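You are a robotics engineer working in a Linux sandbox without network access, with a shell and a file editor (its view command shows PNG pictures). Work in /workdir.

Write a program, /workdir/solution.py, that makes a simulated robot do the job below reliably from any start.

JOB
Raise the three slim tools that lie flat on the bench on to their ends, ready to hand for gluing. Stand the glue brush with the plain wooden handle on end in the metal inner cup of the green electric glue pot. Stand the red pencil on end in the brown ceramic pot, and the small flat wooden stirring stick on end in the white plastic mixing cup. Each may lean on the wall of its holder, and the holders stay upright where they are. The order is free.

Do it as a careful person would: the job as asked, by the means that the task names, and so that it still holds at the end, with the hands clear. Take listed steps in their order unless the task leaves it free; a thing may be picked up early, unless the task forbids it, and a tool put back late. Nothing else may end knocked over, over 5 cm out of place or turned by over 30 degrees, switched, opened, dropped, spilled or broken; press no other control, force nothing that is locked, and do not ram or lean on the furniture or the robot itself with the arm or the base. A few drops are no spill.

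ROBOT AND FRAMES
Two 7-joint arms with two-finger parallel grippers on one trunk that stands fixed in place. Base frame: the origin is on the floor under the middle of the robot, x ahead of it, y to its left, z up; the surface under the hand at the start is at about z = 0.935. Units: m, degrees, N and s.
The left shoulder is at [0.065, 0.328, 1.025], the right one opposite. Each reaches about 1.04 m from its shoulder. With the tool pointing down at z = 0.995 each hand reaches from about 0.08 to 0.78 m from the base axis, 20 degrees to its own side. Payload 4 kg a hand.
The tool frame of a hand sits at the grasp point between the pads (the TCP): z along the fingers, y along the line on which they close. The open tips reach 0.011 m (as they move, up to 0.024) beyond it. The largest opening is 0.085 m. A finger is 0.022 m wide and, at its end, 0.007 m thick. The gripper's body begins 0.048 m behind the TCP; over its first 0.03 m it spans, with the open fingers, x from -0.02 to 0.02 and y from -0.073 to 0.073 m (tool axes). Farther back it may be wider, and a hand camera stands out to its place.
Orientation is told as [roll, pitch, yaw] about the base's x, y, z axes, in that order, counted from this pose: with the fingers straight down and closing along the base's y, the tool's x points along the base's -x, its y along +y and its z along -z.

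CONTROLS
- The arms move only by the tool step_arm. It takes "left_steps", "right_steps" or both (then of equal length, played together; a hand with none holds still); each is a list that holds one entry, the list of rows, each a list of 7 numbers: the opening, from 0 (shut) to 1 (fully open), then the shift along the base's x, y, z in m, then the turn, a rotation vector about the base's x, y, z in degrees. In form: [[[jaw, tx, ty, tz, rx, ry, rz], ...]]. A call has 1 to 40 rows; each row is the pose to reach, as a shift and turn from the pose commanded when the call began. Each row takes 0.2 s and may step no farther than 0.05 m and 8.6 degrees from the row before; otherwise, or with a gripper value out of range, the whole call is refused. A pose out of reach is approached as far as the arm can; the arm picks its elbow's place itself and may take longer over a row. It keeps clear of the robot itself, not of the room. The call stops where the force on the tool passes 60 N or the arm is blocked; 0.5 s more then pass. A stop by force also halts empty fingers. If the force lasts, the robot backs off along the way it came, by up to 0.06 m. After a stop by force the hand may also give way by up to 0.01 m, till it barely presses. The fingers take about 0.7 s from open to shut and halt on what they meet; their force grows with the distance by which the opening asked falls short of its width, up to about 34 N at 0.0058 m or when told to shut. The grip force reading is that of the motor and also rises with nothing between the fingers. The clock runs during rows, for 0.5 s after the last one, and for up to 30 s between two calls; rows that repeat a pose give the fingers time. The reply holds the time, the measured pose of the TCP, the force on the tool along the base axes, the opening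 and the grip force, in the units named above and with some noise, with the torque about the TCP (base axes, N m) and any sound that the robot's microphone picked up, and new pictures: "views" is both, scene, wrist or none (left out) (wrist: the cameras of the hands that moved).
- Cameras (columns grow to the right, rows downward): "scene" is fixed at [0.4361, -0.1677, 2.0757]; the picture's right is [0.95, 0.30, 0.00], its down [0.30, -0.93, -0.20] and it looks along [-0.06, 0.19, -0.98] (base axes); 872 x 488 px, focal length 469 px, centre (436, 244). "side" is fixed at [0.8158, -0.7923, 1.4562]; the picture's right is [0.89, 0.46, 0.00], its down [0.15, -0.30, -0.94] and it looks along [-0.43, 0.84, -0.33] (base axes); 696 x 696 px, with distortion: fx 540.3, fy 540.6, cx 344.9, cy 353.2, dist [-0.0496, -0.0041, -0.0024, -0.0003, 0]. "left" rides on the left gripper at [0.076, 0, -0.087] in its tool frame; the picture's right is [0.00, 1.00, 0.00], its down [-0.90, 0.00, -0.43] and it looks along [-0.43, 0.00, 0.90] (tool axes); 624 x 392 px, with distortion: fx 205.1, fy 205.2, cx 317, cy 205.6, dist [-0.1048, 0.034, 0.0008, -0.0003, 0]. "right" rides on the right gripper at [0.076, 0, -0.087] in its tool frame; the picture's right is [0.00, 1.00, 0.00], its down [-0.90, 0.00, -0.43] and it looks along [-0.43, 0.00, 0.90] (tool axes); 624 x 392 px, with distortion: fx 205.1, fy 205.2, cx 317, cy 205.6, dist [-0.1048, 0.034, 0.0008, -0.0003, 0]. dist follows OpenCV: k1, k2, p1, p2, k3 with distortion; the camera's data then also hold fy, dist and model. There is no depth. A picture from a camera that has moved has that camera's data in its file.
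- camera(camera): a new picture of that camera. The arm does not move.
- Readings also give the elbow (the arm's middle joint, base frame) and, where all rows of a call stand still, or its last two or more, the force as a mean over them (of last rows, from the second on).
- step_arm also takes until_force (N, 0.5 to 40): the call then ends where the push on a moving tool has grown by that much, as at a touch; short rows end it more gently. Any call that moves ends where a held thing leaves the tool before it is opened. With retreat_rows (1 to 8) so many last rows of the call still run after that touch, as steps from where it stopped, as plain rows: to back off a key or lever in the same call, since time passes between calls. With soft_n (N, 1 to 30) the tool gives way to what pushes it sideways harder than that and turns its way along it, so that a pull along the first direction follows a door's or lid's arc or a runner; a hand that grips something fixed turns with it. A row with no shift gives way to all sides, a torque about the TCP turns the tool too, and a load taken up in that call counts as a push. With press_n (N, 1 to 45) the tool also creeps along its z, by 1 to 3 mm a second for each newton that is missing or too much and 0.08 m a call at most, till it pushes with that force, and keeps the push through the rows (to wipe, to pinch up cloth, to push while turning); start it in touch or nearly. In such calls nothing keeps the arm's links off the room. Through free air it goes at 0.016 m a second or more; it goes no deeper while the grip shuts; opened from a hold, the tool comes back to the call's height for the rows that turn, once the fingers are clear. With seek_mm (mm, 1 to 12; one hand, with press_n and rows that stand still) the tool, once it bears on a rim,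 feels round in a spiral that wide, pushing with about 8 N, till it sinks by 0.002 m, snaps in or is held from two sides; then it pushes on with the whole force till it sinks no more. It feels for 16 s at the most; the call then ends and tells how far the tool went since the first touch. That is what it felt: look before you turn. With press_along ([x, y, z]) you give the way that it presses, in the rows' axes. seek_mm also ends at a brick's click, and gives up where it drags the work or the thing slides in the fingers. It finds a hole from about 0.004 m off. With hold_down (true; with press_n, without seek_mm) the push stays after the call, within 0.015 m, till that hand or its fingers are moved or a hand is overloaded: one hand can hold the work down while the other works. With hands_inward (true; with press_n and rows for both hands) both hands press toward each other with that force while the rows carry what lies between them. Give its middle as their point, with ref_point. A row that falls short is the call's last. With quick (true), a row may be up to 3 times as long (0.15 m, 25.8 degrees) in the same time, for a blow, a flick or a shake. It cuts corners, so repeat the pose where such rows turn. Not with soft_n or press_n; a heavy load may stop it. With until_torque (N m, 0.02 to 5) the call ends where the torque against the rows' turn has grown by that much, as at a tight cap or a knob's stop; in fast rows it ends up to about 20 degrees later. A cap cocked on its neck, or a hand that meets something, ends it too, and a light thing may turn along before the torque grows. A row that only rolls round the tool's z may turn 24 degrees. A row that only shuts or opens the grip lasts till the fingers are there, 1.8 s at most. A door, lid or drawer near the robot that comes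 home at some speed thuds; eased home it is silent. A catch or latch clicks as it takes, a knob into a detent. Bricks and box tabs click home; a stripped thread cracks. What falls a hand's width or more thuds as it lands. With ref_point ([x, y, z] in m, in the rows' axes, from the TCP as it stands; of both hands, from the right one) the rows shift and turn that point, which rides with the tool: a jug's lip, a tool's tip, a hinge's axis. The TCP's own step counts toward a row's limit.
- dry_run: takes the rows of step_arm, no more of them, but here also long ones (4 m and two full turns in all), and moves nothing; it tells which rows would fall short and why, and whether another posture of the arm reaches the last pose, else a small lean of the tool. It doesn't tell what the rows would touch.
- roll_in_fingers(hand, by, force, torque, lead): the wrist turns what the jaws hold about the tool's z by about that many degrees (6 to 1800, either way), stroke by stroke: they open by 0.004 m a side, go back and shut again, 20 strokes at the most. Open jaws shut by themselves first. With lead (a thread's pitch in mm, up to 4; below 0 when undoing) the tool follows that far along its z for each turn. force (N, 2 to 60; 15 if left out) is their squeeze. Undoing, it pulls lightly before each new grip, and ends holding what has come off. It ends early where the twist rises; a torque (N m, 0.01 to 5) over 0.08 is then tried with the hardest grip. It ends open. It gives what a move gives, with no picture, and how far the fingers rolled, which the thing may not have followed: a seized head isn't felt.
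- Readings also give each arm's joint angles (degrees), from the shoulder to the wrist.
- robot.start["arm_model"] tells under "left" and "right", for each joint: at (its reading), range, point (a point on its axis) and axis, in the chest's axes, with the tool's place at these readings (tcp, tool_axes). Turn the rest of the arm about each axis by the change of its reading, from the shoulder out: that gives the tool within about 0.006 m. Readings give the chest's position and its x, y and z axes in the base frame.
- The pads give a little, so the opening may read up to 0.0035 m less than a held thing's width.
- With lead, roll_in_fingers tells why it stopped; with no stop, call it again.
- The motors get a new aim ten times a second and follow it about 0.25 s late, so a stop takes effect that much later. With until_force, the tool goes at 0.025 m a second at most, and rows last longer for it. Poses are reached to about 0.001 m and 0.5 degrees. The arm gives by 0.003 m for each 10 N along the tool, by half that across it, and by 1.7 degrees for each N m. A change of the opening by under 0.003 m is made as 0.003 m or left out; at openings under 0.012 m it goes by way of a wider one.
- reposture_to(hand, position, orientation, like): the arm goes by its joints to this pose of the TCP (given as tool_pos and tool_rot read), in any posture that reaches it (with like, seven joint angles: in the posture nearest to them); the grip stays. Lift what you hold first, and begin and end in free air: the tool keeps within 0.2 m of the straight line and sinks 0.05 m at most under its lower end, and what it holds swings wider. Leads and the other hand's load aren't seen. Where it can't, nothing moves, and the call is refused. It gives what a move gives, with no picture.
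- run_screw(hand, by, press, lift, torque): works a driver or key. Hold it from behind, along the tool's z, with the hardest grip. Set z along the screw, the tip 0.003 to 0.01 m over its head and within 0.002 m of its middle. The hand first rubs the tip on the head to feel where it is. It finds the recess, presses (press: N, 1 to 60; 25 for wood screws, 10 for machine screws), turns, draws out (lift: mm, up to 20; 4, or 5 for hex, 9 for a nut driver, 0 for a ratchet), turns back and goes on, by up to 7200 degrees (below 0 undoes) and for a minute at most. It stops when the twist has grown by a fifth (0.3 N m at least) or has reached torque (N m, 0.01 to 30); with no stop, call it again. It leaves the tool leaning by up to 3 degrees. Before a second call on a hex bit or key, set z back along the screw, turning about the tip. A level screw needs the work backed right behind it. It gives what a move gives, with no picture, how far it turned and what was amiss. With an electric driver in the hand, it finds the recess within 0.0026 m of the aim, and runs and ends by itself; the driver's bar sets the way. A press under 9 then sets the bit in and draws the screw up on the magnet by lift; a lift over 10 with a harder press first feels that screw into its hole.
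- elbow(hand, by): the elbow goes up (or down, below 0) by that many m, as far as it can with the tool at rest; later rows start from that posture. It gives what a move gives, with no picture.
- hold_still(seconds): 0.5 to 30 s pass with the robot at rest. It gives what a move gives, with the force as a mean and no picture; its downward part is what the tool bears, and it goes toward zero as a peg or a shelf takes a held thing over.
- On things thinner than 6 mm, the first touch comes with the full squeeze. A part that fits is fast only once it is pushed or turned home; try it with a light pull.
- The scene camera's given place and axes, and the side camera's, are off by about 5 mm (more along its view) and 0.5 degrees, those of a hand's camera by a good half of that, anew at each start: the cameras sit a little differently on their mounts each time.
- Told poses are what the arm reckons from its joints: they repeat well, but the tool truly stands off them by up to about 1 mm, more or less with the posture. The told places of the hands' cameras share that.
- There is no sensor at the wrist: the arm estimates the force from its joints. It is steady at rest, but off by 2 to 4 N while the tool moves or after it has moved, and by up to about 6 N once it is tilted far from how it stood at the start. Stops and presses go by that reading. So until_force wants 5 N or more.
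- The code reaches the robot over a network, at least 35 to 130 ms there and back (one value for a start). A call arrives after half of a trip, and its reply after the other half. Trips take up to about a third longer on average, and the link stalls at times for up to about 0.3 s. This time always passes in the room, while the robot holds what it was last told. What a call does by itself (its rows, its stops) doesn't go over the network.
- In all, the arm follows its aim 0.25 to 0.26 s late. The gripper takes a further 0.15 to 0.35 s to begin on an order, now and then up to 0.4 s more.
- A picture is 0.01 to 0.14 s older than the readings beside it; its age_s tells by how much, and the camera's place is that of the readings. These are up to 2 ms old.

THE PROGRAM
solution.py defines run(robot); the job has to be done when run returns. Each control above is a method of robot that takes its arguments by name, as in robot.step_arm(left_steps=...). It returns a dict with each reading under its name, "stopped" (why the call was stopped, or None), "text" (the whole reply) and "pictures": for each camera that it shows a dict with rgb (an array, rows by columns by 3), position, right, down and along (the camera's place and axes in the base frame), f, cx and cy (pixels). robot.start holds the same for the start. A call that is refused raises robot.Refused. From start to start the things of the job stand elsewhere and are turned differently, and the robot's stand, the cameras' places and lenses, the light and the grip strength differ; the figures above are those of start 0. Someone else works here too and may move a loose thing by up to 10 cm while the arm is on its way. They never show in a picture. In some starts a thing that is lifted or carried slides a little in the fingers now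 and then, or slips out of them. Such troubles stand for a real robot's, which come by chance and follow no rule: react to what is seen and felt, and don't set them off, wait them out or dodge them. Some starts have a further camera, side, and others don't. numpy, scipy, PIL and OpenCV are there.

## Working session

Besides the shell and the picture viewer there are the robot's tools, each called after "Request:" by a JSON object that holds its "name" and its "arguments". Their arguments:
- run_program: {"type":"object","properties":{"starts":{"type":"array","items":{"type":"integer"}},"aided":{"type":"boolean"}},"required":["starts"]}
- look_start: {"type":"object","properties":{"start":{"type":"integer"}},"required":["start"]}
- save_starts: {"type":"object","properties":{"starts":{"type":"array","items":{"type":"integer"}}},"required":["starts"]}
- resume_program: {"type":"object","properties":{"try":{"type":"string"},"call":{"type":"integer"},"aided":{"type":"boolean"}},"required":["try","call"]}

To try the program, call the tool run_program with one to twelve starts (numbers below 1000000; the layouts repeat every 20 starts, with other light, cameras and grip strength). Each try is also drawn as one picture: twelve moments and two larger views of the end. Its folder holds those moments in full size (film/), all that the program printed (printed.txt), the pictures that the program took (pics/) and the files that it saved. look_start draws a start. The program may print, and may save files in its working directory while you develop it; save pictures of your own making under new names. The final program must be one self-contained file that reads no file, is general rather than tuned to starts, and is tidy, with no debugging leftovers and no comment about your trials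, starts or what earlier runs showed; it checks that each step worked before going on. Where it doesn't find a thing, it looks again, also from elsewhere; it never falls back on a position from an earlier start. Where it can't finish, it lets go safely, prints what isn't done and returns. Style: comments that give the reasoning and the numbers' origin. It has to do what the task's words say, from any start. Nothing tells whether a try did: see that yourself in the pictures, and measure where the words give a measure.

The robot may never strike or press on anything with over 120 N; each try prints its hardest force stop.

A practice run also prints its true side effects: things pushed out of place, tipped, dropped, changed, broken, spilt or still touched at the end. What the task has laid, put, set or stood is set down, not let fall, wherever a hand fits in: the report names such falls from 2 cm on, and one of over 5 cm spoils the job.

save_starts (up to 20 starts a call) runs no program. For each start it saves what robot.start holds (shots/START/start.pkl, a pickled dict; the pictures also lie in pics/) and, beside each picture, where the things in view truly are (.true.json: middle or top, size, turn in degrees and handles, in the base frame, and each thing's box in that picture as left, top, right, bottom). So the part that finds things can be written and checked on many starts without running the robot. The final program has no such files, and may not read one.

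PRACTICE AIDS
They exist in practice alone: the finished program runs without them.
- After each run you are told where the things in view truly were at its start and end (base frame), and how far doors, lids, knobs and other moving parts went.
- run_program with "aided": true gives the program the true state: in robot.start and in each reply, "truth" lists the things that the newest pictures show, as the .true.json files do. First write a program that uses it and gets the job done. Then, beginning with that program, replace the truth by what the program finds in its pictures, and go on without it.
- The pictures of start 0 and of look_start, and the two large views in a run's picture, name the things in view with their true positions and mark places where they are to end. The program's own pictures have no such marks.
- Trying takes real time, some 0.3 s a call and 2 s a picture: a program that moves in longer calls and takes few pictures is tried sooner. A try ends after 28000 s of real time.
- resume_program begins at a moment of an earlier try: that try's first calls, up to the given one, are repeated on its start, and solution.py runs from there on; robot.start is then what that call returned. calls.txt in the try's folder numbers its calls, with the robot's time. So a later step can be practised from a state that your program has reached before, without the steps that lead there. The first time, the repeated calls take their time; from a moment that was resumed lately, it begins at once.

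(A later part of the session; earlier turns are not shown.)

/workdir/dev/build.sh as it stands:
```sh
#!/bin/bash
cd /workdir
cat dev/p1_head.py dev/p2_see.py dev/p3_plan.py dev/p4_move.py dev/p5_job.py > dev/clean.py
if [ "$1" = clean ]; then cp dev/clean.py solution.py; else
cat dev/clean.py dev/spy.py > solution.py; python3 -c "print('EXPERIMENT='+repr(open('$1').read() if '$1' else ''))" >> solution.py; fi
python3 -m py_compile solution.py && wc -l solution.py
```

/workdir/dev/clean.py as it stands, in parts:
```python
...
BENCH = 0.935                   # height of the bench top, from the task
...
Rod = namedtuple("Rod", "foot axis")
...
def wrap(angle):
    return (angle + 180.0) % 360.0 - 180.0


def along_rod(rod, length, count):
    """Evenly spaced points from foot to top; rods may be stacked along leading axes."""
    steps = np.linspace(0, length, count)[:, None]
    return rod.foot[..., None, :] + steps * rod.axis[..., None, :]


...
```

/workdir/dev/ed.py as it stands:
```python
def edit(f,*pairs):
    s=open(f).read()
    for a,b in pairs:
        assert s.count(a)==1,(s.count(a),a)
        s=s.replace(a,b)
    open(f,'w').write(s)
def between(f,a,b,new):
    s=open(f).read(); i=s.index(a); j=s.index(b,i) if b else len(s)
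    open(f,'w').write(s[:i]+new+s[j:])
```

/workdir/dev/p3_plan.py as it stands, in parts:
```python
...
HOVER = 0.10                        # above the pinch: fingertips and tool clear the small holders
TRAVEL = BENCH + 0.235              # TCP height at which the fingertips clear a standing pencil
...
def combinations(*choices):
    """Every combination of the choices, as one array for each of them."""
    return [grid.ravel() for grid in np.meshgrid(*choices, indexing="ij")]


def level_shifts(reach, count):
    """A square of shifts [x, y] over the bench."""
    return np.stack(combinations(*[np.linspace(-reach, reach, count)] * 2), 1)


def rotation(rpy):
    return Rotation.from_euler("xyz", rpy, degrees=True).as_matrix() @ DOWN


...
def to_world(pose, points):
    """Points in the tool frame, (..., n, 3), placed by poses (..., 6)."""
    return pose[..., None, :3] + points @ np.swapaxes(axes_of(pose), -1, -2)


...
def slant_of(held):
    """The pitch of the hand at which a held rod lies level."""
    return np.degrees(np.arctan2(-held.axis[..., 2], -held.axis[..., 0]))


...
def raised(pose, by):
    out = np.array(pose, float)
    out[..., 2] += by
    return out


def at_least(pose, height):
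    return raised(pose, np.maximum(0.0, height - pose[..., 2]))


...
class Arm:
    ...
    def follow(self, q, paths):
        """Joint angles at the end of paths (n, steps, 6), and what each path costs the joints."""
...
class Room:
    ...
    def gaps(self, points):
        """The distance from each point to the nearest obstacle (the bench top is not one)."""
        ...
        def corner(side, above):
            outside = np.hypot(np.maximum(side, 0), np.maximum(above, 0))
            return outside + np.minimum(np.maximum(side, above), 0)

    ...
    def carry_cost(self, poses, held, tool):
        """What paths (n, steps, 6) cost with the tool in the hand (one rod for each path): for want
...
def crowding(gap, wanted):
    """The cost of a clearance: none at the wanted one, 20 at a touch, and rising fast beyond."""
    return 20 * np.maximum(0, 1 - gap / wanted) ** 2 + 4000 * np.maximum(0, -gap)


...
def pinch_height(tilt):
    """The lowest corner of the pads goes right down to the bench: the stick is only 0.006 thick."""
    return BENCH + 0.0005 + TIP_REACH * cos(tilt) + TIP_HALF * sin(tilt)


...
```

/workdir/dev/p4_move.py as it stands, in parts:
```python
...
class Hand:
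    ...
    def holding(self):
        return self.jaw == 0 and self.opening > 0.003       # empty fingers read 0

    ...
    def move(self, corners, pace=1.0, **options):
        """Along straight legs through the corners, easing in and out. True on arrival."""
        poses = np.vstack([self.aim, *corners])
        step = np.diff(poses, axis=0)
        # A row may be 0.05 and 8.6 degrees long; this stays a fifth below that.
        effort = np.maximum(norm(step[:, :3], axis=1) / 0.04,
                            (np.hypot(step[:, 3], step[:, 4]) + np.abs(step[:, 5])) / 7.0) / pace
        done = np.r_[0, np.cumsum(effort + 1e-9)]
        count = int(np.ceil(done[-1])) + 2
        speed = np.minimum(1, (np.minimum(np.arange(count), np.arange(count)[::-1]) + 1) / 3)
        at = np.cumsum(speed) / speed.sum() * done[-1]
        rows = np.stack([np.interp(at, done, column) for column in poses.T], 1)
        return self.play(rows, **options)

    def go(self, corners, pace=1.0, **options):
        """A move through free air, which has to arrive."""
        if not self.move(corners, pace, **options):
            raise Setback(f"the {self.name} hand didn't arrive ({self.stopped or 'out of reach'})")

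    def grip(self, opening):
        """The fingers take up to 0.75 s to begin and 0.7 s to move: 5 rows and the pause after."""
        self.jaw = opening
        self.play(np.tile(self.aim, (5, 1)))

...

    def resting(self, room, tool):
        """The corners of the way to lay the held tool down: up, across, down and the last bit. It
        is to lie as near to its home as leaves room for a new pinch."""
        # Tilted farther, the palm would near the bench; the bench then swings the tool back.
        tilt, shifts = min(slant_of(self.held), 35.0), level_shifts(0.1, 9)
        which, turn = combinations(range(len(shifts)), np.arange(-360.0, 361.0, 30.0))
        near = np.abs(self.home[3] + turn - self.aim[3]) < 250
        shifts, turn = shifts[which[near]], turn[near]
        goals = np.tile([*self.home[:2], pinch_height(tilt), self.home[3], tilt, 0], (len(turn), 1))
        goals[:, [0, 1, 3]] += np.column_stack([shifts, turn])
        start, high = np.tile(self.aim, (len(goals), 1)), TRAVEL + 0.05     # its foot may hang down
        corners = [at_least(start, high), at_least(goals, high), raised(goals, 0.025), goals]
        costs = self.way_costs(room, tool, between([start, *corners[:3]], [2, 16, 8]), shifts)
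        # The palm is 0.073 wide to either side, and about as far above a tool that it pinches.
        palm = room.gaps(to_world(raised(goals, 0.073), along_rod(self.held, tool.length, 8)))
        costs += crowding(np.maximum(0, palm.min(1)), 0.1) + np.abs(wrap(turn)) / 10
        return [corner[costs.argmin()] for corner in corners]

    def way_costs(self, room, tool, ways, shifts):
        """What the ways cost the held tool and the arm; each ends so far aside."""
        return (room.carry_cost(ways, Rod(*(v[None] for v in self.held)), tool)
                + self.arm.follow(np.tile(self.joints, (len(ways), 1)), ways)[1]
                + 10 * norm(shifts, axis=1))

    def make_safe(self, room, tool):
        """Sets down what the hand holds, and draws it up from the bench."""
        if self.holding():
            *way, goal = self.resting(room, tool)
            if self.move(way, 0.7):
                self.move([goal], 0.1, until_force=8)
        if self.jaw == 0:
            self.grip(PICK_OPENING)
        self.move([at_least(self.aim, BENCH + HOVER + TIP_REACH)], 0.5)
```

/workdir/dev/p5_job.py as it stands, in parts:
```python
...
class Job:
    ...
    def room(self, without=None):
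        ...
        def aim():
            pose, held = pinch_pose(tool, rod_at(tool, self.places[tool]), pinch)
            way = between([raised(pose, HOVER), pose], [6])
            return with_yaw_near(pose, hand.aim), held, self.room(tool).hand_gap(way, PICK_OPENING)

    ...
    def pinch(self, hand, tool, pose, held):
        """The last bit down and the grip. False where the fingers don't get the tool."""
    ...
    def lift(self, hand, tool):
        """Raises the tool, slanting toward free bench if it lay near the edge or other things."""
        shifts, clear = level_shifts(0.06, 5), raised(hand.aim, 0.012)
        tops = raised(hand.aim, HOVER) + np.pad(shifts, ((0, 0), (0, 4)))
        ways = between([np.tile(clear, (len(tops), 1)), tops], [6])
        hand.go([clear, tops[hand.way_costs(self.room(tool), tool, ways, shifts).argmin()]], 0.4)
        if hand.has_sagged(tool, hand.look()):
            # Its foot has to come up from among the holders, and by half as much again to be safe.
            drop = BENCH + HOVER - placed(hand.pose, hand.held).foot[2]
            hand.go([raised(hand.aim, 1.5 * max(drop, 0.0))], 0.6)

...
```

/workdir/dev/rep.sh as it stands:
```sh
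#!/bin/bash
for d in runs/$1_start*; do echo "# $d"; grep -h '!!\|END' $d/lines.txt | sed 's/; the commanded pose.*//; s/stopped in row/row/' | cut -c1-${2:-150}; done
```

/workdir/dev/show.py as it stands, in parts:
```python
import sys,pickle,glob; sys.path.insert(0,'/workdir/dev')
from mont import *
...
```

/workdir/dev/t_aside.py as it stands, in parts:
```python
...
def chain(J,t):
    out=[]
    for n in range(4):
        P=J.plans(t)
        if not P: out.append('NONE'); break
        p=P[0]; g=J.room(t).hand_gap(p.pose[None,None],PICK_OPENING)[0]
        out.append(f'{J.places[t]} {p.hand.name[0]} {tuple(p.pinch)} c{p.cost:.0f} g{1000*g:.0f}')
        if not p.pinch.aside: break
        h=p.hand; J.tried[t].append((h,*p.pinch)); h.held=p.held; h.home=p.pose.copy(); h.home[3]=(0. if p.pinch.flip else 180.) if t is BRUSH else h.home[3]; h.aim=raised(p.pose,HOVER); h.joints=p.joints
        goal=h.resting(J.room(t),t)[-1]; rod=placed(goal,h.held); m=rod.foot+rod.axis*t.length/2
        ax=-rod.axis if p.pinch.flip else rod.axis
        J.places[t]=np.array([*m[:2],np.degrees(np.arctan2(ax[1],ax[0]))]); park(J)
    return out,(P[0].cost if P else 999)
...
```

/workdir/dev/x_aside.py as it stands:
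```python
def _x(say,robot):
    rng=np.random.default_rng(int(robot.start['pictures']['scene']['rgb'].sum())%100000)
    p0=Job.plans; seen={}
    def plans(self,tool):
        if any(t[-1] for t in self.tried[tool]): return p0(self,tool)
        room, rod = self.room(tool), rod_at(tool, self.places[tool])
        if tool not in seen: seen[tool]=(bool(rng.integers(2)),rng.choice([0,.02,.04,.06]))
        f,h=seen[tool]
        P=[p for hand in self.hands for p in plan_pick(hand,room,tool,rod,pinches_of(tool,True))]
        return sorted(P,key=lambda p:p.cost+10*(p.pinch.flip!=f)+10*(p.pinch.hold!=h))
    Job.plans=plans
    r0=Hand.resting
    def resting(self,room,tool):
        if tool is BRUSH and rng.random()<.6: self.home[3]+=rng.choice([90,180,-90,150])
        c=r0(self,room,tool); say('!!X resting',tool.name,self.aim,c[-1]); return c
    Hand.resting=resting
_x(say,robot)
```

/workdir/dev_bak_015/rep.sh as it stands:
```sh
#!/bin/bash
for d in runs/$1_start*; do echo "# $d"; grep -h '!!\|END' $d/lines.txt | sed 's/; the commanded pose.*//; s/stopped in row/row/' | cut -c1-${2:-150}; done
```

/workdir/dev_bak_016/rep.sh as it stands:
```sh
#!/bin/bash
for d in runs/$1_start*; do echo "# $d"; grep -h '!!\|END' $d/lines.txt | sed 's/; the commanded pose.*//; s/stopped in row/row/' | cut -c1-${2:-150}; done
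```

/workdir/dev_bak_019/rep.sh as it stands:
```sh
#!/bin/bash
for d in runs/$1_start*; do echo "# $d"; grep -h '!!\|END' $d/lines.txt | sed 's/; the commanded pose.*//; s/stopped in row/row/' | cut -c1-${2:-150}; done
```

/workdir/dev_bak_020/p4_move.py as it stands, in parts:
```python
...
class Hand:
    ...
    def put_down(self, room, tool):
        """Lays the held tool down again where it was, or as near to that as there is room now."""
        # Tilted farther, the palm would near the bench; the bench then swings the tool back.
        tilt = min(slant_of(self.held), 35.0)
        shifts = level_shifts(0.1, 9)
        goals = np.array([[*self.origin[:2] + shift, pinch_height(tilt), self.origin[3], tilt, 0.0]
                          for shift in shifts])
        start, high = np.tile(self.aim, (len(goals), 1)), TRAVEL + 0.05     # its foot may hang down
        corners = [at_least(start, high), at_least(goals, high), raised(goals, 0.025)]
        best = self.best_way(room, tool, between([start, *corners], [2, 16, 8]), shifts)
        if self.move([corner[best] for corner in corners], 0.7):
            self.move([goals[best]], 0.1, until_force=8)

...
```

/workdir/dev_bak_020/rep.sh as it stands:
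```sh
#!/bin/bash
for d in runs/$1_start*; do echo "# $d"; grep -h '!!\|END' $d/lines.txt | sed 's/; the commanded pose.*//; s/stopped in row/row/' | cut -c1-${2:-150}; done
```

```bash
cd /workdir; bash dev/rep.sh 021 190; cat runs/021_start2/lines.txt | grep -v '   match' | tail -60 | cut -c1-190
```

```text
# runs/021_start1
  61.4 !!PRINT Setback with the glue brush: it is hemmed in, and is first laid down where there is room.
  61.4 !!X resting glue brush [ 0.361  0.228  0.96  -0.489  0.     0.   ] [ 0.361  0.228  0.96   0.    -0.     0.   ]
 136.2 !!STOP stand row 13 (left hand): the force on the tool changed by as much as was asked
 166.5 !!PRINT Setback with the stirring stick: it is hemmed in, and is first laid down where there is room.
 166.5 !!X resting stirring stick [ 0.355 -0.051  0.96  27.182  0.     0.   ] [ 0.355 -0.001  0.96  27.182 -0.     0.   ]
 224.9 !!STOP stand row 9 (right hand): the force on the tool changed by as much as was asked
 256.9 !!PRINT Setback with the pencil: it is hemmed in, and is first laid down where there is room.
 258.3 !!X resting pencil [ 0.275 -0.339  0.96  68.743  0.     0.   ] [ 0.35  -0.364  0.96  68.743 -0.     0.   ]
 305.6 !!STOP stand row 6 (right hand): the force on the tool changed by as much as was asked
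 322.4 END cpu 29 [('glue brush', 10), ('stirring stick', 97), ('pencil', 97)]
# runs/021_start2
  31.7 !!PRINT Setback with the glue brush: it is hemmed in, and is first laid down where there is room.
  31.7 !!X resting glue brush [ 0.254  0.285  0.96  -0.101  0.     0.   ] [ 0.254  0.385  0.96  90.    -0.     0.   ]
 108.2 !!STOP stand row 11 (left hand): the force on the tool changed by as much as was asked
 147.2 !!PRINT Setback with the stirring stick: it is hemmed in, and is first laid down where there is room.
 147.2 !!X resting stirring stick [  0.203   0.177   0.96  107.358   0.      0.   ] [  0.228   0.127   0.96  107.358  -0.      0.   ]
 201.8 !!STOP stand row 14 (right hand): the force on the tool changed by as much as was asked
 214.2 !!REFUSED reposture_to survey/make_way it found no way there; nothing moved
 214.2 !!REFUSED reposture_to survey/make_way it found no way there; nothing moved
 214.2 !!REFUSED reposture_to survey/make_way it found no way there; nothing moved
 214.2 !!REFUSED reposture_to survey/make_way it found no way there; nothing moved
 214.2 !!REFUSED reposture_to survey/make_way it found no way there; nothing moved
 214.2 !!REFUSED reposture_to survey/make_way it found no way there; nothing moved
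 214.2 !!REFUSED reposture_to fetch/hover/make_way it found no way there; nothing moved
 214.2 !!REFUSED reposture_to fetch/hover/make_way it found no way there; nothing moved
 214.2 !!REFUSED reposture_to fetch/hover/make_way it found no way there; nothing moved
 214.2 !!REFUSED reposture_to fetch/hover/make_way it found no way there; nothing moved
 214.2 !!REFUSED reposture_to fetch/hover/make_way it found no way there; nothing moved
 214.2 !!REFUSED reposture_to fetch/hover/make_way it found no way there; nothing moved
 230.2 !!PRINT Setback with the pencil: it is hemmed in, and is first laid down where there is room.
 230.2 !!X resting pencil [  0.241  -0.038   0.96  178.61    0.      0.   ] [  0.241  -0.038   0.96  148.61   -0.      0.   ]
 249.6 !!REFUSED reposture_to survey/make_way it found no way there; nothing moved
 249.6 !!REFUSED reposture_to survey/make_way it found no way there; nothing moved
 249.6 !!REFUSED reposture_to survey/make_way it found no way there; nothing moved
 281.4    gauge 42 fetch/pinch slant 15 (from 15) foot moved 0 bias 1 err [11.  0.  3.] !!GAUGE 
 283.9    gauge 43 fetch/lift slant 15 (from 15) foot moved 0 bias 1 err [12. -0.  3.] !!GAUGE 
 287.5    gauge 44 stand/bring slant 15 (from 15) foot moved 0 bias 1 err [12. -0.  4.] !!GAUGE 
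 289.8    gauge 46 stand slant 15 (from 15) foot moved 0 bias 1 err [12. -0.  4.] !!GAUGE 
 315.3 END cpu 32 [('glue brush', 9), ('stirring stick', 97), ('pencil', 118)]
# runs/021_start8
  40.1 !!TOOL SHIFT glue brush [0.25, 0.233, 0.943] [0.286, 0.183, 0.943] -90.0 -88.0
 130.8 !!PRINT Setback with the stirring stick: it is hemmed in, and is first laid down where there is room.
 132.1 !!X resting stirring stick [   0.215    0.001    0.96  -215.293    0.       0.   ] [   0.24    -0.024    0.96  -215.293   -0.       0.   ]
 218.0 !!PRINT Setback with the pencil: it is hemmed in, and is first laid down where there is room.
 219.3 !!X resting pencil [  0.336  -0.382   0.96  185.461   0.      0.   ] [  0.286  -0.407   0.96  155.461  -0.      0.   ]
 235.3 !!REFUSED reposture_to fetch/hover it found no way there; nothing moved
 235.3 !!REFUSED reposture_to fetch/hover it found no way there; nothing moved
 300.4 END cpu 37 [('glue brush', 17), ('stirring stick', 97), ('pencil', 96)]
# runs/021_start9
  37.0 !!PRINT Setback with the glue brush: it is hemmed in, and is first laid down where there is room.
  38.4 !!X resting glue brush [   0.323    0.181    0.962 -179.995   15.       0.   ] [  0.323   0.081   0.962 -90.     15.      0.   ]
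  96.5 !!TOOL SHIFT glue brush [0.324, 0.107, 0.943] [0.305, 0.053, 0.943] 1.0 -3.0
 135.0 !!STOP stand row 11 (left hand): the force on the tool changed by as much as was asked
 163.8 !!PRINT Setback with the stirring stick: it is hemmed in, and is first laid down where there is room.
 165.1 !!X resting stirring stick [   0.319    0.234    0.962 -188.634   30.       0.   ] [   0.344    0.184    0.962 -158.634   30.       0.   ]
 168.8 !!REACH  t hand out of reach, approached as far as the arm can: row 10 (row 10: joint 4, 6 at its end (1 is at the shoulder); short by 0.027 m and 0.0 degrees)
 168.8 !!SHORT  [  0.319   0.234   1.184 171.15   29.8     0.087] [   0.344    0.184    0.987 -158.634   30.       0.   ] [ 79.9  52.6  10.3   3.9  24.2 117.8 -70.1]
 173.1 !!REACH survey/make_way ght hand out of reach, approached as far as the arm can: row 1 (row 1: joint 4, 6 at its end (1 is at the shoulder); short by 0.007 m and 0.0 degrees)
 173.1 !!SHORT survey/make_way [  0.319   0.234   1.185 171.2    29.8     0.   ] [   0.319    0.234    1.23  -188.85    29.8      0.087] [ 79.9  52.8  10.4   3.1  24.3 118.2 -69.8]
 228.4 !!STOP stand row 11 (left hand): the force on the tool changed by as much as was asked
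 265.6 !!PRINT Setback with the pencil: it is hemmed in, and is first laid down where there is room.
 266.9 !!X resting pencil [  0.483  -0.369   0.962 -98.067  15.      0.   ] [  0.433  -0.369   0.962 -98.067  15.      0.   ]
 318.3 !!STOP stand row 6 (right hand): the force on the tool changed by as much as was asked
 336.5 END cpu 30 [('glue brush', 13), ('stirring stick', 97), ('pencil', 101)]
  89.9    gauge 10 fetch/pinch slant 15 (from 15) foot moved 0 bias -3 err [0. 1. 0.]  
  92.5    gauge 11 fetch/lift slant 15 (from 15) foot moved 0 bias -3 err [ 0.  1. -0.]  
  92.5  fetched
  96.6    gauge 12 stand/bring slant 15 (from 15) foot moved 0 bias -3 err [0. 0. 1.]  
  99.1    gauge 14 stand slant 15 (from 15) foot moved 0 bias -3 err [-0.  1. -0.]  
 108.2 !!STOP stand stopped in row 11 (left hand): the force on the tool changed by as much as was asked; the commanded pose now l
 112.2  stood None
 112.2    standing 17 glue brush 1.00 two -1.00 true 9 [0.988, 1.189]
 115.6    standing 18 glue brush 1.00 two 1.00 true 9 [0.988, 1.189]
 115.6 == stirring stick
 122.3  reposture survey/make_way left [-105.0, 28.0, -119.0, 84.0, 26.0, 108.0, -135.0]
 133.6  reposture fetch/hover left [-105.0, 28.0, -119.0, 84.0, 26.0, 108.0, 45.0]
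 136.7  plan stirring stick left (False, 0, 0.06, True) [-103.0, 14.0, -152.0, 114.0, 6.0, 78.0, 22.0] [('left', 92, np.float64(1.9)), ('right', 76, np.float64(2.1))]
 147.2    gauge 22 fetch/pinch slant -0 (from -0) foot moved 0 bias 0 err [-2. -0. -0.]  
 147.2 !!PRINT Setback with the stirring stick: it is hemmed in, and is first laid down where there is room.
 147.2 !!X resting stirring stick [  0.203   0.177   0.96  107.358   0.      0.   ] [  0.228   0.127   0.96  107.358  -0.      0.   ]
 160.8 == stirring stick
 172.1  plan stirring stick right (True, 30, 0.047, False) [-108.0, -3.0, -141.0, 109.0, -34.0, 64.0, 89.0] [('left', 63, np.float64(0.6)), ('right', 57, np.float64(3.0))]
 182.3    gauge 26 fetch/pinch slant 30 (from 30) foot moved 0 bias 5 err [ 2. -0.  2.]  
 184.9    gauge 27 fetch/lift slant 30 (from 30) foot moved 0 bias 5 err [ 2. -1.  2.]  
 184.9  fetched
 190.4    gauge 28 stand/bring slant 30 (from 30) foot moved 0 bias 5 err [3. 0. 1.]  
 192.8    gauge 30 stand slant 30 (from 30) foot moved 0 bias 5 err [ 2. -0.  1.]  
 201.8 !!STOP stand stopped in row 14 (right hand): the force on the tool changed by as much as was asked; the commanded pose now 
 205.7  stood None
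 205.7    standing 33 stirring stick 1.00 two -1.00 true 97 [0.939, 1.098]
 209.6    standing 34 stirring stick 1.00 two 1.00 true 97 [0.939, 1.098]
 209.6 == pencil
 214.2 !!REFUSED reposture_to survey/make_way it found no way there; nothing moved
 214.2 !!REFUSED reposture_to survey/make_way it found no way there; nothing moved
 214.2 !!REFUSED reposture_to survey/make_way it found no way there; nothing moved
 214.2 !!REFUSED reposture_to survey/make_way it found no way there; nothing moved
 214.2 !!REFUSED reposture_to survey/make_way it found no way there; nothing moved
 214.2 !!REFUSED reposture_to survey/make_way it found no way there; nothing moved
 214.2 !!REFUSED reposture_to fetch/hover/make_way it found no way there; nothing moved
 214.2 !!REFUSED reposture_to fetch/hover/make_way it found no way there; nothing moved
 214.2 !!REFUSED reposture_to fetch/hover/make_way it found no way there; nothing moved
 214.2 !!REFUSED reposture_to fetch/hover/make_way it found no way there; nothing moved
 214.2 !!REFUSED reposture_to fetch/hover/make_way it found no way there; nothing moved
 214.2 !!REFUSED reposture_to fetch/hover/make_way it found no way there; nothing moved
 220.2  plan pencil left (True, 0, 0.04, True) [-95.0, -16.0, -148.0, 88.0, -8.0, 79.0, -51.0] [('left', 62, np.float64(0.1)), ('right', 56, np.float64(6.7))]
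 230.2    gauge 38 fetch/pinch slant -0 (from -0) foot moved 0 bias 0 err [ 4.  0. -1.]  
 230.2 !!PRINT Setback with the pencil: it is hemmed in, and is first laid down where there is room.
 230.2 !!X resting pencil [  0.241  -0.038   0.96  178.61    0.      0.   ] [  0.241  -0.038   0.96  148.61   -0.      0.   ]
 244.6 == pencil
 249.6 !!REFUSED reposture_to survey/make_way it found no way there; nothing moved
 249.6 !!REFUSED reposture_to survey/make_way it found no way there; nothing moved
 249.6 !!REFUSED reposture_to survey/make_way it found no way there; nothing moved
 262.6  reposture survey/make_way right [75.0, -28.0, 61.0, 84.0, 26.0, 108.0, 45.0]
 271.3  plan pencil right (False, 15, 0.06, False) [61.0, 7.0, -17.0, 98.0, 16.0, 80.0, -113.0] [('left', 54, np.float64(1.5)), ('right', 125, np.float64(2.3))]
 281.4    gauge 42 fetch/pinch slant 15 (from 15) foot moved 0 bias 1 err [11.  0.  3.] !!GAUGE 
 283.9    gauge 43 fetch/lift slant 15 (from 15) foot moved 0 bias 1 err [12. -0.  3.] !!GAUGE 
 283.9  fetched
 287.5    gauge 44 stand/bring slant 15 (from 15) foot moved 0 bias 1 err [12. -0.  4.] !!GAUGE 
 289.8    gauge 46 stand slant 15 (from 15) foot moved 0 bias 1 err [12. -0.  4.] !!GAUGE 
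 302.8  stood None
 302.8    standing 49 pencil 1.00 two -1.00 true 118 [0.937, 1.092]
 305.7    standing 50 pencil 0.92 two 0.83 true 118 [0.937, 1.092]
 313.4  reposture review/make_way right [75.0, -28.0, 61.0, 84.0, 26.0, 108.0, -45.0]
 315.3 END cpu 32 [('glue brush', 9), ('stirring stick', 97), ('pencil', 118)]
```

View /workdir/runs/021_start2/film.png

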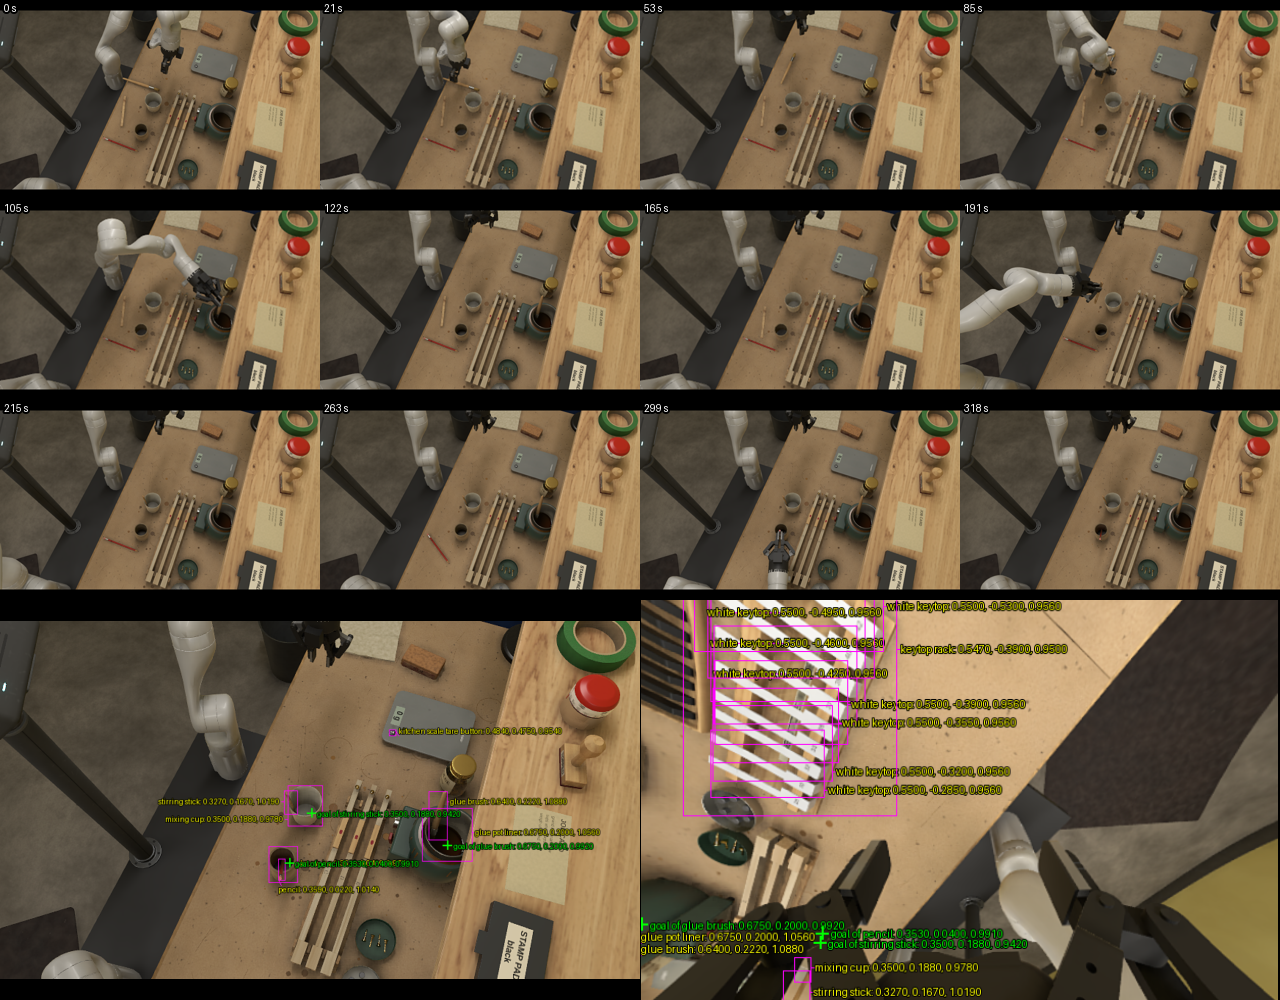

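```bash
cd /workdir; cat > /tmp/e.py <<'E'
import sys; sys.path.insert(0,'/workdir/dev')
from ed import *
f='dev/p4_move.py'
between(f,'    def resting(','    def way_costs','''    def resting(self, room, tool):
        """The corners of the way to lay the held tool down: up, across, down and the last bit. It
        is to lie as near to its home as leaves room for a new pinch."""
        # It may go across at three heights; the greatest clears everything though its foot hangs.
        span, heights = np.linspace(-0.1, 0.1, 9), (BENCH + HOVER, TRAVEL - 0.05, TRAVEL + 0.05)
        choices = combinations(span, span, np.arange(-360.0, 361.0, 30.0), heights)
        dx, dy, turn, high = (c[np.abs(self.home[3] + choices[2] - self.aim[3]) < 220]
                              for c in choices)
        # Tilted farther, the palm would near the bench; the bench then swings the tool back.
        tilt = min(slant_of(self.held), 35.0)
        goals = np.tile([*self.home[:2], pinch_height(tilt), self.home[3], tilt, 0], (len(turn), 1))
        goals[:, [0, 1, 3]] += np.column_stack([dx, dy, turn])
        start = np.tile(self.aim, (len(goals), 1))
        corners = [at_least(start, high), at_least(goals, high), raised(goals, 0.025), goals]
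        costs = self.way_costs(room, tool, between([start, *corners[:3]], [2, 16, 6]))
        # The palm is 0.073 wide to either side, and about as far above a tool that it pinches.
        palm = room.gaps(to_world(raised(goals, 0.073), along_rod(self.held, tool.length, 8)))
        costs += (crowding(np.maximum(0, palm.min(1)), 0.1) + 10 * np.hypot(dx, dy)
                  + np.abs(wrap(turn)) / 10)
        return [corner[costs.argmin()] for corner in corners]

''')
between(f,'    def way_costs(','        if self.jaw == 0:\n            self.grip(PICK','''    def way_costs(self, room, tool, ways):
        """What the ways cost the held tool and the arm."""
        return (room.carry_cost(ways, Rod(*(v[None] for v in self.held)), tool)
                + self.arm.follow(np.tile(self.joints, (len(ways), 1)), ways)[1])

    def make_safe(self, room, tool):
        """Sets down what the hand holds, and draws it up from the bench."""
        for _ in range(4):      # where a way falls short, another is planned from there
            if not self.holding():
                break
            *way, goal = self.resting(room, tool)
            if self.move(way, 0.7):
                self.move([goal], 0.1, until_force=8)
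                break
''')
edit('dev/p5_job.py',('''        hand.go([clear, tops[hand.way_costs(self.room(tool), tool, ways, shifts).argmin()]], 0.4)
''','''        costs = hand.way_costs(self.room(tool), tool, ways) + 10 * norm(shifts, axis=1)
        hand.go([clear, tops[costs.argmin()]], 0.4)
'''))
E
python /tmp/e.py; bash dev/build.sh dev/x_aside.py; sed -n '/def resting/,$p' dev/p4_move.py; grep -n level_shifts dev/p*.py; time python dev/t_aside.py one
```

```text
1400 solution.py
    def resting(self, room, tool):
        """The corners of the way to lay the held tool down: up, across, down and the last bit. It
        is to lie as near to its home as leaves room for a new pinch."""
        # It may go across at three heights; the greatest clears everything though its foot hangs.
        span, heights = np.linspace(-0.1, 0.1, 9), (BENCH + HOVER, TRAVEL - 0.05, TRAVEL + 0.05)
        choices = combinations(span, span, np.arange(-360.0, 361.0, 30.0), heights)
        dx, dy, turn, high = (c[np.abs(self.home[3] + choices[2] - self.aim[3]) < 220]
                              for c in choices)
        # Tilted farther, the palm would near the bench; the bench then swings the tool back.
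        tilt = min(slant_of(self.held), 35.0)
        goals = np.tile([*self.home[:2], pinch_height(tilt), self.home[3], tilt, 0], (len(turn), 1))
        goals[:, [0, 1, 3]] += np.column_stack([dx, dy, turn])
        start = np.tile(self.aim, (len(goals), 1))
        corners = [at_least(start, high), at_least(goals, high), raised(goals, 0.025), goals]
        costs = self.way_costs(room, tool, between([start, *corners[:3]], [2, 16, 6]))
        # The palm is 0.073 wide to either side, and about as far above a tool that it pinches.
        palm = room.gaps(to_world(raised(goals, 0.073), along_rod(self.held, tool.length, 8)))
        costs += (crowding(np.maximum(0, palm.min(1)), 0.1) + 10 * np.hypot(dx, dy)
                  + np.abs(wrap(turn)) / 10)
        return [corner[costs.argmin()] for corner in corners]

    def way_costs(self, room, tool, ways):
        """What the ways cost the held tool and the arm."""
        return (room.carry_cost(ways, Rod(*(v[None] for v in self.held)), tool)
                + self.arm.follow(np.tile(self.joints, (len(ways), 1)), ways)[1])

    def make_safe(self, room, tool):
        """Sets down what the hand holds, and draws it up from the bench."""
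        for _ in range(4):      # where a way falls short, another is planned from there
            if not self.holding():
                break
            *way, goal = self.resting(room, tool)
            if self.move(way, 0.7):
                self.move([goal], 0.1, until_force=8)
                break
        if self.jaw == 0:
            self.grip(PICK_OPENING)
        self.move([at_least(self.aim, BENCH + HOVER + TIP_REACH)], 0.5)


dev/p3_plan.py:30:def level_shifts(reach, count):
dev/p5_job.py:281:        shifts, clear = level_shifts(0.06, 5), raised(hand.aim, 0.012)
(['[  0.339   0.164 183.   ] l (False, 0, 0.0, True) c48 g18', '[   0.314    0.239 -180.   ] l (False, 15, 0.04, False) c29 g29'], 28.84475642121874)
real	0m4.913s
user	0m4.802s
sys	0m0.256s
```

```bash
cd /workdir; cat > /tmp/e.py <<'E'
import sys; sys.path.insert(0,'/workdir/dev')
from ed import *
f='dev/p4_move.py'
edit(f,('''        """The corners of the way to lay the held tool down: up, across, down and the last bit. It
        is to lie as near to its home as leaves room for a new pinch."""
''','''        """The corners of the way to just above where the held tool is to be laid down: as near to
        its home as leaves room for a new pinch."""
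'''),('raised(goals, 0.025), goals]','raised(goals, 0.025)]'),('*corners[:3]]','*corners]'),
('''            if not self.holding():
                break
            *way, goal = self.resting(room, tool)
            if self.move(way, 0.7):
                self.move([goal], 0.1, until_force=8)
                break
''','''            if not self.holding() or self.move(self.resting(room, tool), 0.7):
                break
        if self.holding():
            self.move([np.r_[self.aim[:2], pinch_height(self.aim[4]), self.aim[3:]]], 0.1,
                      until_force=8)
'''))
between('dev/p3_plan.py','def level_shifts','def rotation','')
edit('dev/p5_job.py',('''        shifts, clear = level_shifts(0.06, 5), raised(hand.aim, 0.012)
        tops = raised(hand.aim, HOVER) + np.pad(shifts, ((0, 0), (0, 4)))
''','''        span = np.linspace(-0.06, 0.06, 5)
        shifts = np.column_stack(combinations(span, span, 0, 0, 0, 0))
        clear, tops = raised(hand.aim, 0.012), raised(hand.aim, HOVER) + shifts
'''))
edit('dev/t_aside.py',("goal=h.resting(J.room(t),t)[-1];","goal=raised(h.resting(J.room(t),t)[-1],-.025);"))
E
python /tmp/e.py; bash dev/build.sh dev/x_aside.py; python dev/t_aside.py one
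```

```text
1395 solution.py
(['[  0.339   0.164 183.   ] l (False, 0, 0.0, True) c48 g18', '[   0.314    0.239 -180.   ] l (False, 15, 0.04, False) c29 g29'], 28.84475642121874)
```

Request:
{"name": "run_program", "arguments": {"starts": [9,26,31,36], "aided": true}}

```text
start 9: the program ran to its end; ended at 318 s after 145 calls; force stops 0; side effects: none; picture: runs/022_start9/film.png
truly, at the start (base frame, m): glue brush middle [0.35, 0.183, 0.943], turned -90.0 degrees; glue pot liner middle [0.775, 0.1, 1.056], turned -90.0 degrees; stirring stick middle [0.391, 0.224, 0.938], turned 172.0 degrees; mixing cup middle [0.456, 0.093, 0.978], turned -65.0 degrees; pencil middle [0.489, -0.308, 0.939], turned 82.0 degrees; brush jar middle [0.453, -0.097, 0.977], turned -60.0 degrees; kitchen scale tare button middle [0.584, 0.375, 0.954], slid to -0.0 (shut 0.0, open 0.002); white keytop middle [0.65, -0.35, 0.956], turned -90.0 degrees; white keytop middle [0.65, -0.385, 0.956], turned -90.0 degrees; white keytop middle [0.65, -0.42, 0.956], turned -90.0 degrees; white keytop middle [0.65, -0.455, 0.956], turned -90.0 degrees; white keytop middle [0.65, -0.49, 0.956], turned -90.0 degrees; white keytop middle [0.65, -0.525, 0.956], turned -90.0 degrees; kitchen scale middle [0.67, 0.43, 0.944], turned -90.0 degrees; keytop rack middle [0.647, -0.49, 0.95], turned -90.0 degrees; key lead middle [0.682, -0.262, 0.944], turned -90.0 degrees
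truly, at the end (base frame, m): glue brush middle [0.738, 0.119, 1.088], turned 52.0 degrees; glue pot liner middle [0.775, 0.1, 1.056], turned -90.0 degrees; stirring stick middle [0.444, 0.124, 1.019], turned 110.0 degrees; mixing cup middle [0.456, 0.095, 0.978], turned -63.0 degrees; pencil middle [0.443, -0.117, 1.023], turned -135.0 degrees; brush jar middle [0.453, -0.097, 0.977], turned -60.0 degrees; polishing rag middle [0.412, 0.695, 0.938], its own corners [[0.301, 0.782, 0.938], [0.328, 0.585, 0.941], [0.523, 0.611, 0.939], [0.499, 0.805, 0.938]], 100% lying open; white keytop middle [0.65, -0.455, 0.956], turned -90.0 degrees; white keytop middle [0.65, -0.49, 0.956], turned -90.0 degrees; white keytop middle [0.65, -0.42, 0.956], turned -90.0 degrees; white keytop middle [0.65, -0.525, 0.956], turned -90.0 degrees; white keytop middle [0.65, -0.385, 0.956], turned -90.0 degrees; white keytop middle [0.65, -0.56, 0.956], turned -90.0 degrees; white keytop middle [0.65, -0.35, 0.956], turned -90.0 degrees; white keytop middle [0.65, -0.595, 0.956], turned -90.0 degrees; keytop rack middle [0.647, -0.49, 0.95], turned -90.0 degrees
truly, parts that move: kitchen scale tare button slides from 0 (shut) to 2 (open) mm: -0 at the start, -0 to -0 on the way, -0 at the end; glue pot switch turns from -14 (shut) to 14 (open) degrees: -14 at the start, -14 to -14 on the way, -14 at the end; jacket thermometer needle turns from 0 (shut) to 270 (open) degrees: 0 at the start, 0 to 0 on the way, 0 at the end; dial turns from 0 (shut) to 355 (open) degrees: 0 at the start, 0 to 0 on the way, 0 at the end

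start 26: the program ran to its end; ended at 562 s after 258 calls; force stops 0; side effects: none; picture: runs/022_start26/film.png
truly, at the start (base frame, m): glue brush middle [0.35, 0.183, 0.943], turned -90.0 degrees; glue pot liner middle [0.775, 0.1, 1.056], turned -90.0 degrees; stirring stick middle [0.347, 0.067, 0.938], turned 80.0 degrees; mixing cup middle [0.466, 0.09, 0.978], turned 71.0 degrees; pencil middle [0.419, -0.364, 0.939], turned -20.0 degrees; brush jar middle [0.322, -0.28, 0.977], turned -92.0 degrees; kitchen scale tare button middle [0.584, 0.375, 0.954], slid to -0.0 (shut 0.0, open 0.002); white keytop middle [0.65, -0.35, 0.956], turned -90.0 degrees; white keytop middle [0.65, -0.385, 0.956], turned -90.0 degrees; white keytop middle [0.65, -0.42, 0.956], turned -90.0 degrees; white keytop middle [0.65, -0.455, 0.956], turned -90.0 degrees; white keytop middle [0.65, -0.49, 0.956], turned -90.0 degrees; white keytop middle [0.65, -0.525, 0.956], turned -90.0 degrees; kitchen scale middle [0.67, 0.43, 0.944], turned -90.0 degrees; keytop rack middle [0.647, -0.49, 0.95], turned -90.0 degrees; key lead middle [0.682, -0.262, 0.944], turned -90.0 degrees
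truly, at the end (base frame, m): glue brush middle [0.737, 0.115, 1.089], turned -21.0 degrees; glue pot liner middle [0.775, 0.1, 1.056], turned -90.0 degrees; stirring stick middle [0.459, 0.059, 1.019], turned 82.0 degrees; mixing cup middle [0.466, 0.09, 0.978], turned 71.0 degrees; pencil middle [0.321, -0.303, 1.023], turned 75.0 degrees; brush jar middle [0.322, -0.28, 0.977], turned -92.0 degrees; polishing rag middle [0.412, 0.695, 0.938], its own corners [[0.301, 0.782, 0.938], [0.328, 0.585, 0.941], [0.523, 0.611, 0.939], [0.499, 0.805, 0.938]], 100% lying open; kitchen scale tare button middle [0.584, 0.375, 0.954], slid to -0.0 (shut 0.0, open 0.002); white keytop middle [0.65, -0.455, 0.956], turned -90.0 degrees; white keytop middle [0.65, -0.49, 0.956], turned -90.0 degrees; white keytop middle [0.65, -0.42, 0.956], turned -90.0 degrees; white keytop middle [0.65, -0.525, 0.956], turned -90.0 degrees; white keytop middle [0.65, -0.385, 0.956], turned -90.0 degrees; white keytop middle [0.65, -0.56, 0.956], turned -90.0 degrees; white keytop middle [0.65, -0.35, 0.956], turned -90.0 degrees; sanding block middle [0.6, 0.63, 0.95], turned -10.0 degrees
truly, parts that move: kitchen scale tare button slides from 0 (shut) to 2 (open) mm: -0 at the start, -0 to -0 on the way, -0 at the end; glue pot switch turns from -14 (shut) to 14 (open) degrees: -14 at the start, -14 to -14 on the way, -14 at the end; dial turns from 0 (shut) to 355 (open) degrees: 0 at the start, 0 to 0 on the way, 0 at the end; jacket thermometer needle turns from 0 (shut) to 270 (open) degrees: 0 at the start, 0 to 0 on the way, 0 at the end; liner thermometer needle turns from 0 (shut) to 270 (open) degrees: 0 at the start, 0 to 0 on the way, 0 at the end

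start 31: the program ran to its end; ended at 326 s after 147 calls; force stops 0; side effects: none; picture: runs/022_start31/film.png
truly, at the start (base frame, m): glue brush middle [0.3, 0.233, 0.943], turned -90.0 degrees; glue pot liner middle [0.725, 0.15, 1.056], turned -90.0 degrees; stirring stick middle [0.262, 0.007, 0.938], turned -102.0 degrees; mixing cup middle [0.412, 0.129, 0.978], turned 14.0 degrees; pencil middle [0.317, -0.26, 0.939], turned 130.0 degrees; brush jar middle [0.414, 0.026, 0.977], turned 122.0 degrees; kitchen scale tare button middle [0.534, 0.425, 0.954], slid to -0.0 (shut 0.0, open 0.002); white keytop middle [0.6, -0.335, 0.956], turned -90.0 degrees; white keytop middle [0.6, -0.37, 0.956], turned -90.0 degrees; white keytop middle [0.6, -0.3, 0.956], turned -90.0 degrees; white keytop middle [0.6, -0.405, 0.956], turned -90.0 degrees; white keytop middle [0.6, -0.44, 0.956], turned -90.0 degrees; white keytop middle [0.6, -0.475, 0.956], turned -90.0 degrees; keytop rack middle [0.597, -0.44, 0.95], turned -90.0 degrees; white keytop middle [0.6, -0.51, 0.956], turned -90.0 degrees; white keytop middle [0.6, -0.545, 0.956], turned -90.0 degrees
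truly, at the end (base frame, m): glue brush middle [0.687, 0.169, 1.088], turned 52.0 degrees; glue pot liner middle [0.724, 0.15, 1.056], turned -91.0 degrees; stirring stick middle [0.404, 0.099, 1.018], turned -102.0 degrees; mixing cup middle [0.412, 0.13, 0.978], turned 14.0 degrees; pencil middle [0.423, 0.005, 1.025], turned -87.0 degrees; brush jar middle [0.414, 0.026, 0.977], turned 122.0 degrees; kitchen scale tare button middle [0.534, 0.425, 0.954], slid to -0.0 (shut 0.0, open 0.002); white keytop middle [0.6, -0.475, 0.956], turned -90.0 degrees; white keytop middle [0.6, -0.44, 0.956], turned -90.0 degrees; white keytop middle [0.6, -0.51, 0.956], turned -90.0 degrees; white keytop middle [0.6, -0.405, 0.956], turned -90.0 degrees; white keytop middle [0.6, -0.545, 0.956], turned -90.0 degrees; white keytop middle [0.6, -0.37, 0.956], turned -90.0 degrees; polishing rag middle [0.362, 0.745, 0.938], its own corners [[0.251, 0.832, 0.938], [0.278, 0.635, 0.941], [0.473, 0.661, 0.939], [0.449, 0.855, 0.938]], 100% lying open; white keytop middle [0.6, -0.58, 0.956], turned -90.0 degrees; white keytop middle [0.6, -0.335, 0.956], turned -90.0 degrees
truly, parts that move: kitchen scale tare button slides from 0 (shut) to 2 (open) mm: -0 at the start, -0 to -0 on the way, -0 at the end; glue pot switch turns from -14 (shut) to 14 (open) degrees: -14 at the start, -14 to -14 on the way, -14 at the end; ink pad lid turns from 0 (shut) to 165 (open) degrees: -0 at the start, -0 to -0 on the way, -0 at the end; dial turns from 0 (shut) to 355 (open) degrees: 0 at the start, 0 to 0 on the way, 0 at the end; liner thermometer needle turns from 0 (shut) to 270 (open) degrees: 0 at the start, 0 to 0 on the way, 0 at the end; jacket thermometer needle turns from 0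 (shut) to 270 (open) degrees: 0 at the start, 0 to 0 on the way, 0 at the end

start 36: the program ran to its end; ended at 286 s after 140 calls; force stops 0; side effects: none; picture: runs/022_start36/film.png
truly, at the start (base frame, m): glue brush middle [0.25, 0.233, 0.943], turned -90.0 degrees; glue pot liner middle [0.675, 0.15, 1.056], turned -90.0 degrees; stirring stick middle [0.239, -0.063, 0.938], turned -178.0 degrees; mixing cup middle [0.363, 0.014, 0.978], turned -58.0 degrees; pencil middle [0.26, -0.228, 0.939], turned 73.0 degrees; brush jar middle [0.382, -0.219, 0.977], turned -104.0 degrees; kitchen scale tare button middle [0.484, 0.425, 0.954], slid to -0.0 (shut 0.0, open 0.002); white keytop middle [0.55, -0.335, 0.956], turned -90.0 degrees; white keytop middle [0.55, -0.37, 0.956], turned -90.0 degrees; white keytop middle [0.55, -0.3, 0.956], turned -90.0 degrees; white keytop middle [0.55, -0.405, 0.956], turned -90.0 degrees; white keytop middle [0.55, -0.44, 0.956], turned -90.0 degrees; white keytop middle [0.55, -0.475, 0.956], turned -90.0 degrees; keytop rack middle [0.547, -0.44, 0.95], turned -90.0 degrees; white keytop middle [0.55, -0.51, 0.956], turned -90.0 degrees; kitchen scale middle [0.57, 0.48, 0.944], turned -90.0 degrees
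truly, at the end (base frame, m): glue brush middle [0.643, 0.177, 1.089], turned 57.0 degrees; glue pot liner middle [0.675, 0.15, 1.056], turned -90.0 degrees; stirring stick middle [0.359, -0.017, 1.018], turned -97.0 degrees; mixing cup middle [0.363, 0.014, 0.978], turned -58.0 degrees; pencil middle [0.363, -0.22, 1.016], turned 178.0 degrees; brush jar middle [0.382, -0.219, 0.977], turned -104.0 degrees; kitchen scale tare button middle [0.484, 0.425, 0.954], slid to -0.0 (shut 0.0, open 0.002); white keytop middle [0.55, -0.475, 0.956], turned -90.0 degrees; white keytop middle [0.55, -0.44, 0.956], turned -90.0 degrees; white keytop middle [0.55, -0.51, 0.956], turned -90.0 degrees; white keytop middle [0.55, -0.405, 0.956], turned -90.0 degrees; white keytop middle [0.55, -0.545, 0.956], turned -90.0 degrees; white keytop middle [0.55, -0.37, 0.956], turned -90.0 degrees; white keytop middle [0.55, -0.58, 0.956], turned -90.0 degrees; white keytop middle [0.55, -0.335, 0.956], turned -90.0 degrees; keytop rack middle [0.547, -0.44, 0.95], turned -90.0 degrees
truly, parts that move: kitchen scale tare button slides from 0 (shut) to 2 (open) mm: -0 at the start, -0 to -0 on the way, -0 at the end; dial turns from 0 (shut) to 355 (open) degrees: 0 at the start, 0 to 0 on the way, 0 at the end; glue pot switch turns from -14 (shut) to 14 (open) degrees: -14 at the start, -14 to -14 on the way, -14 at the end; liner thermometer needle turns from 0 (shut) to 270 (open) degrees: 0 at the start, 0 to 0 on the way, 0 at the end; jacket thermometer needle turns from 0 (shut) to 270 (open) degrees: 0 at the start, 0 to 0 on the way, 0 at the end
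```

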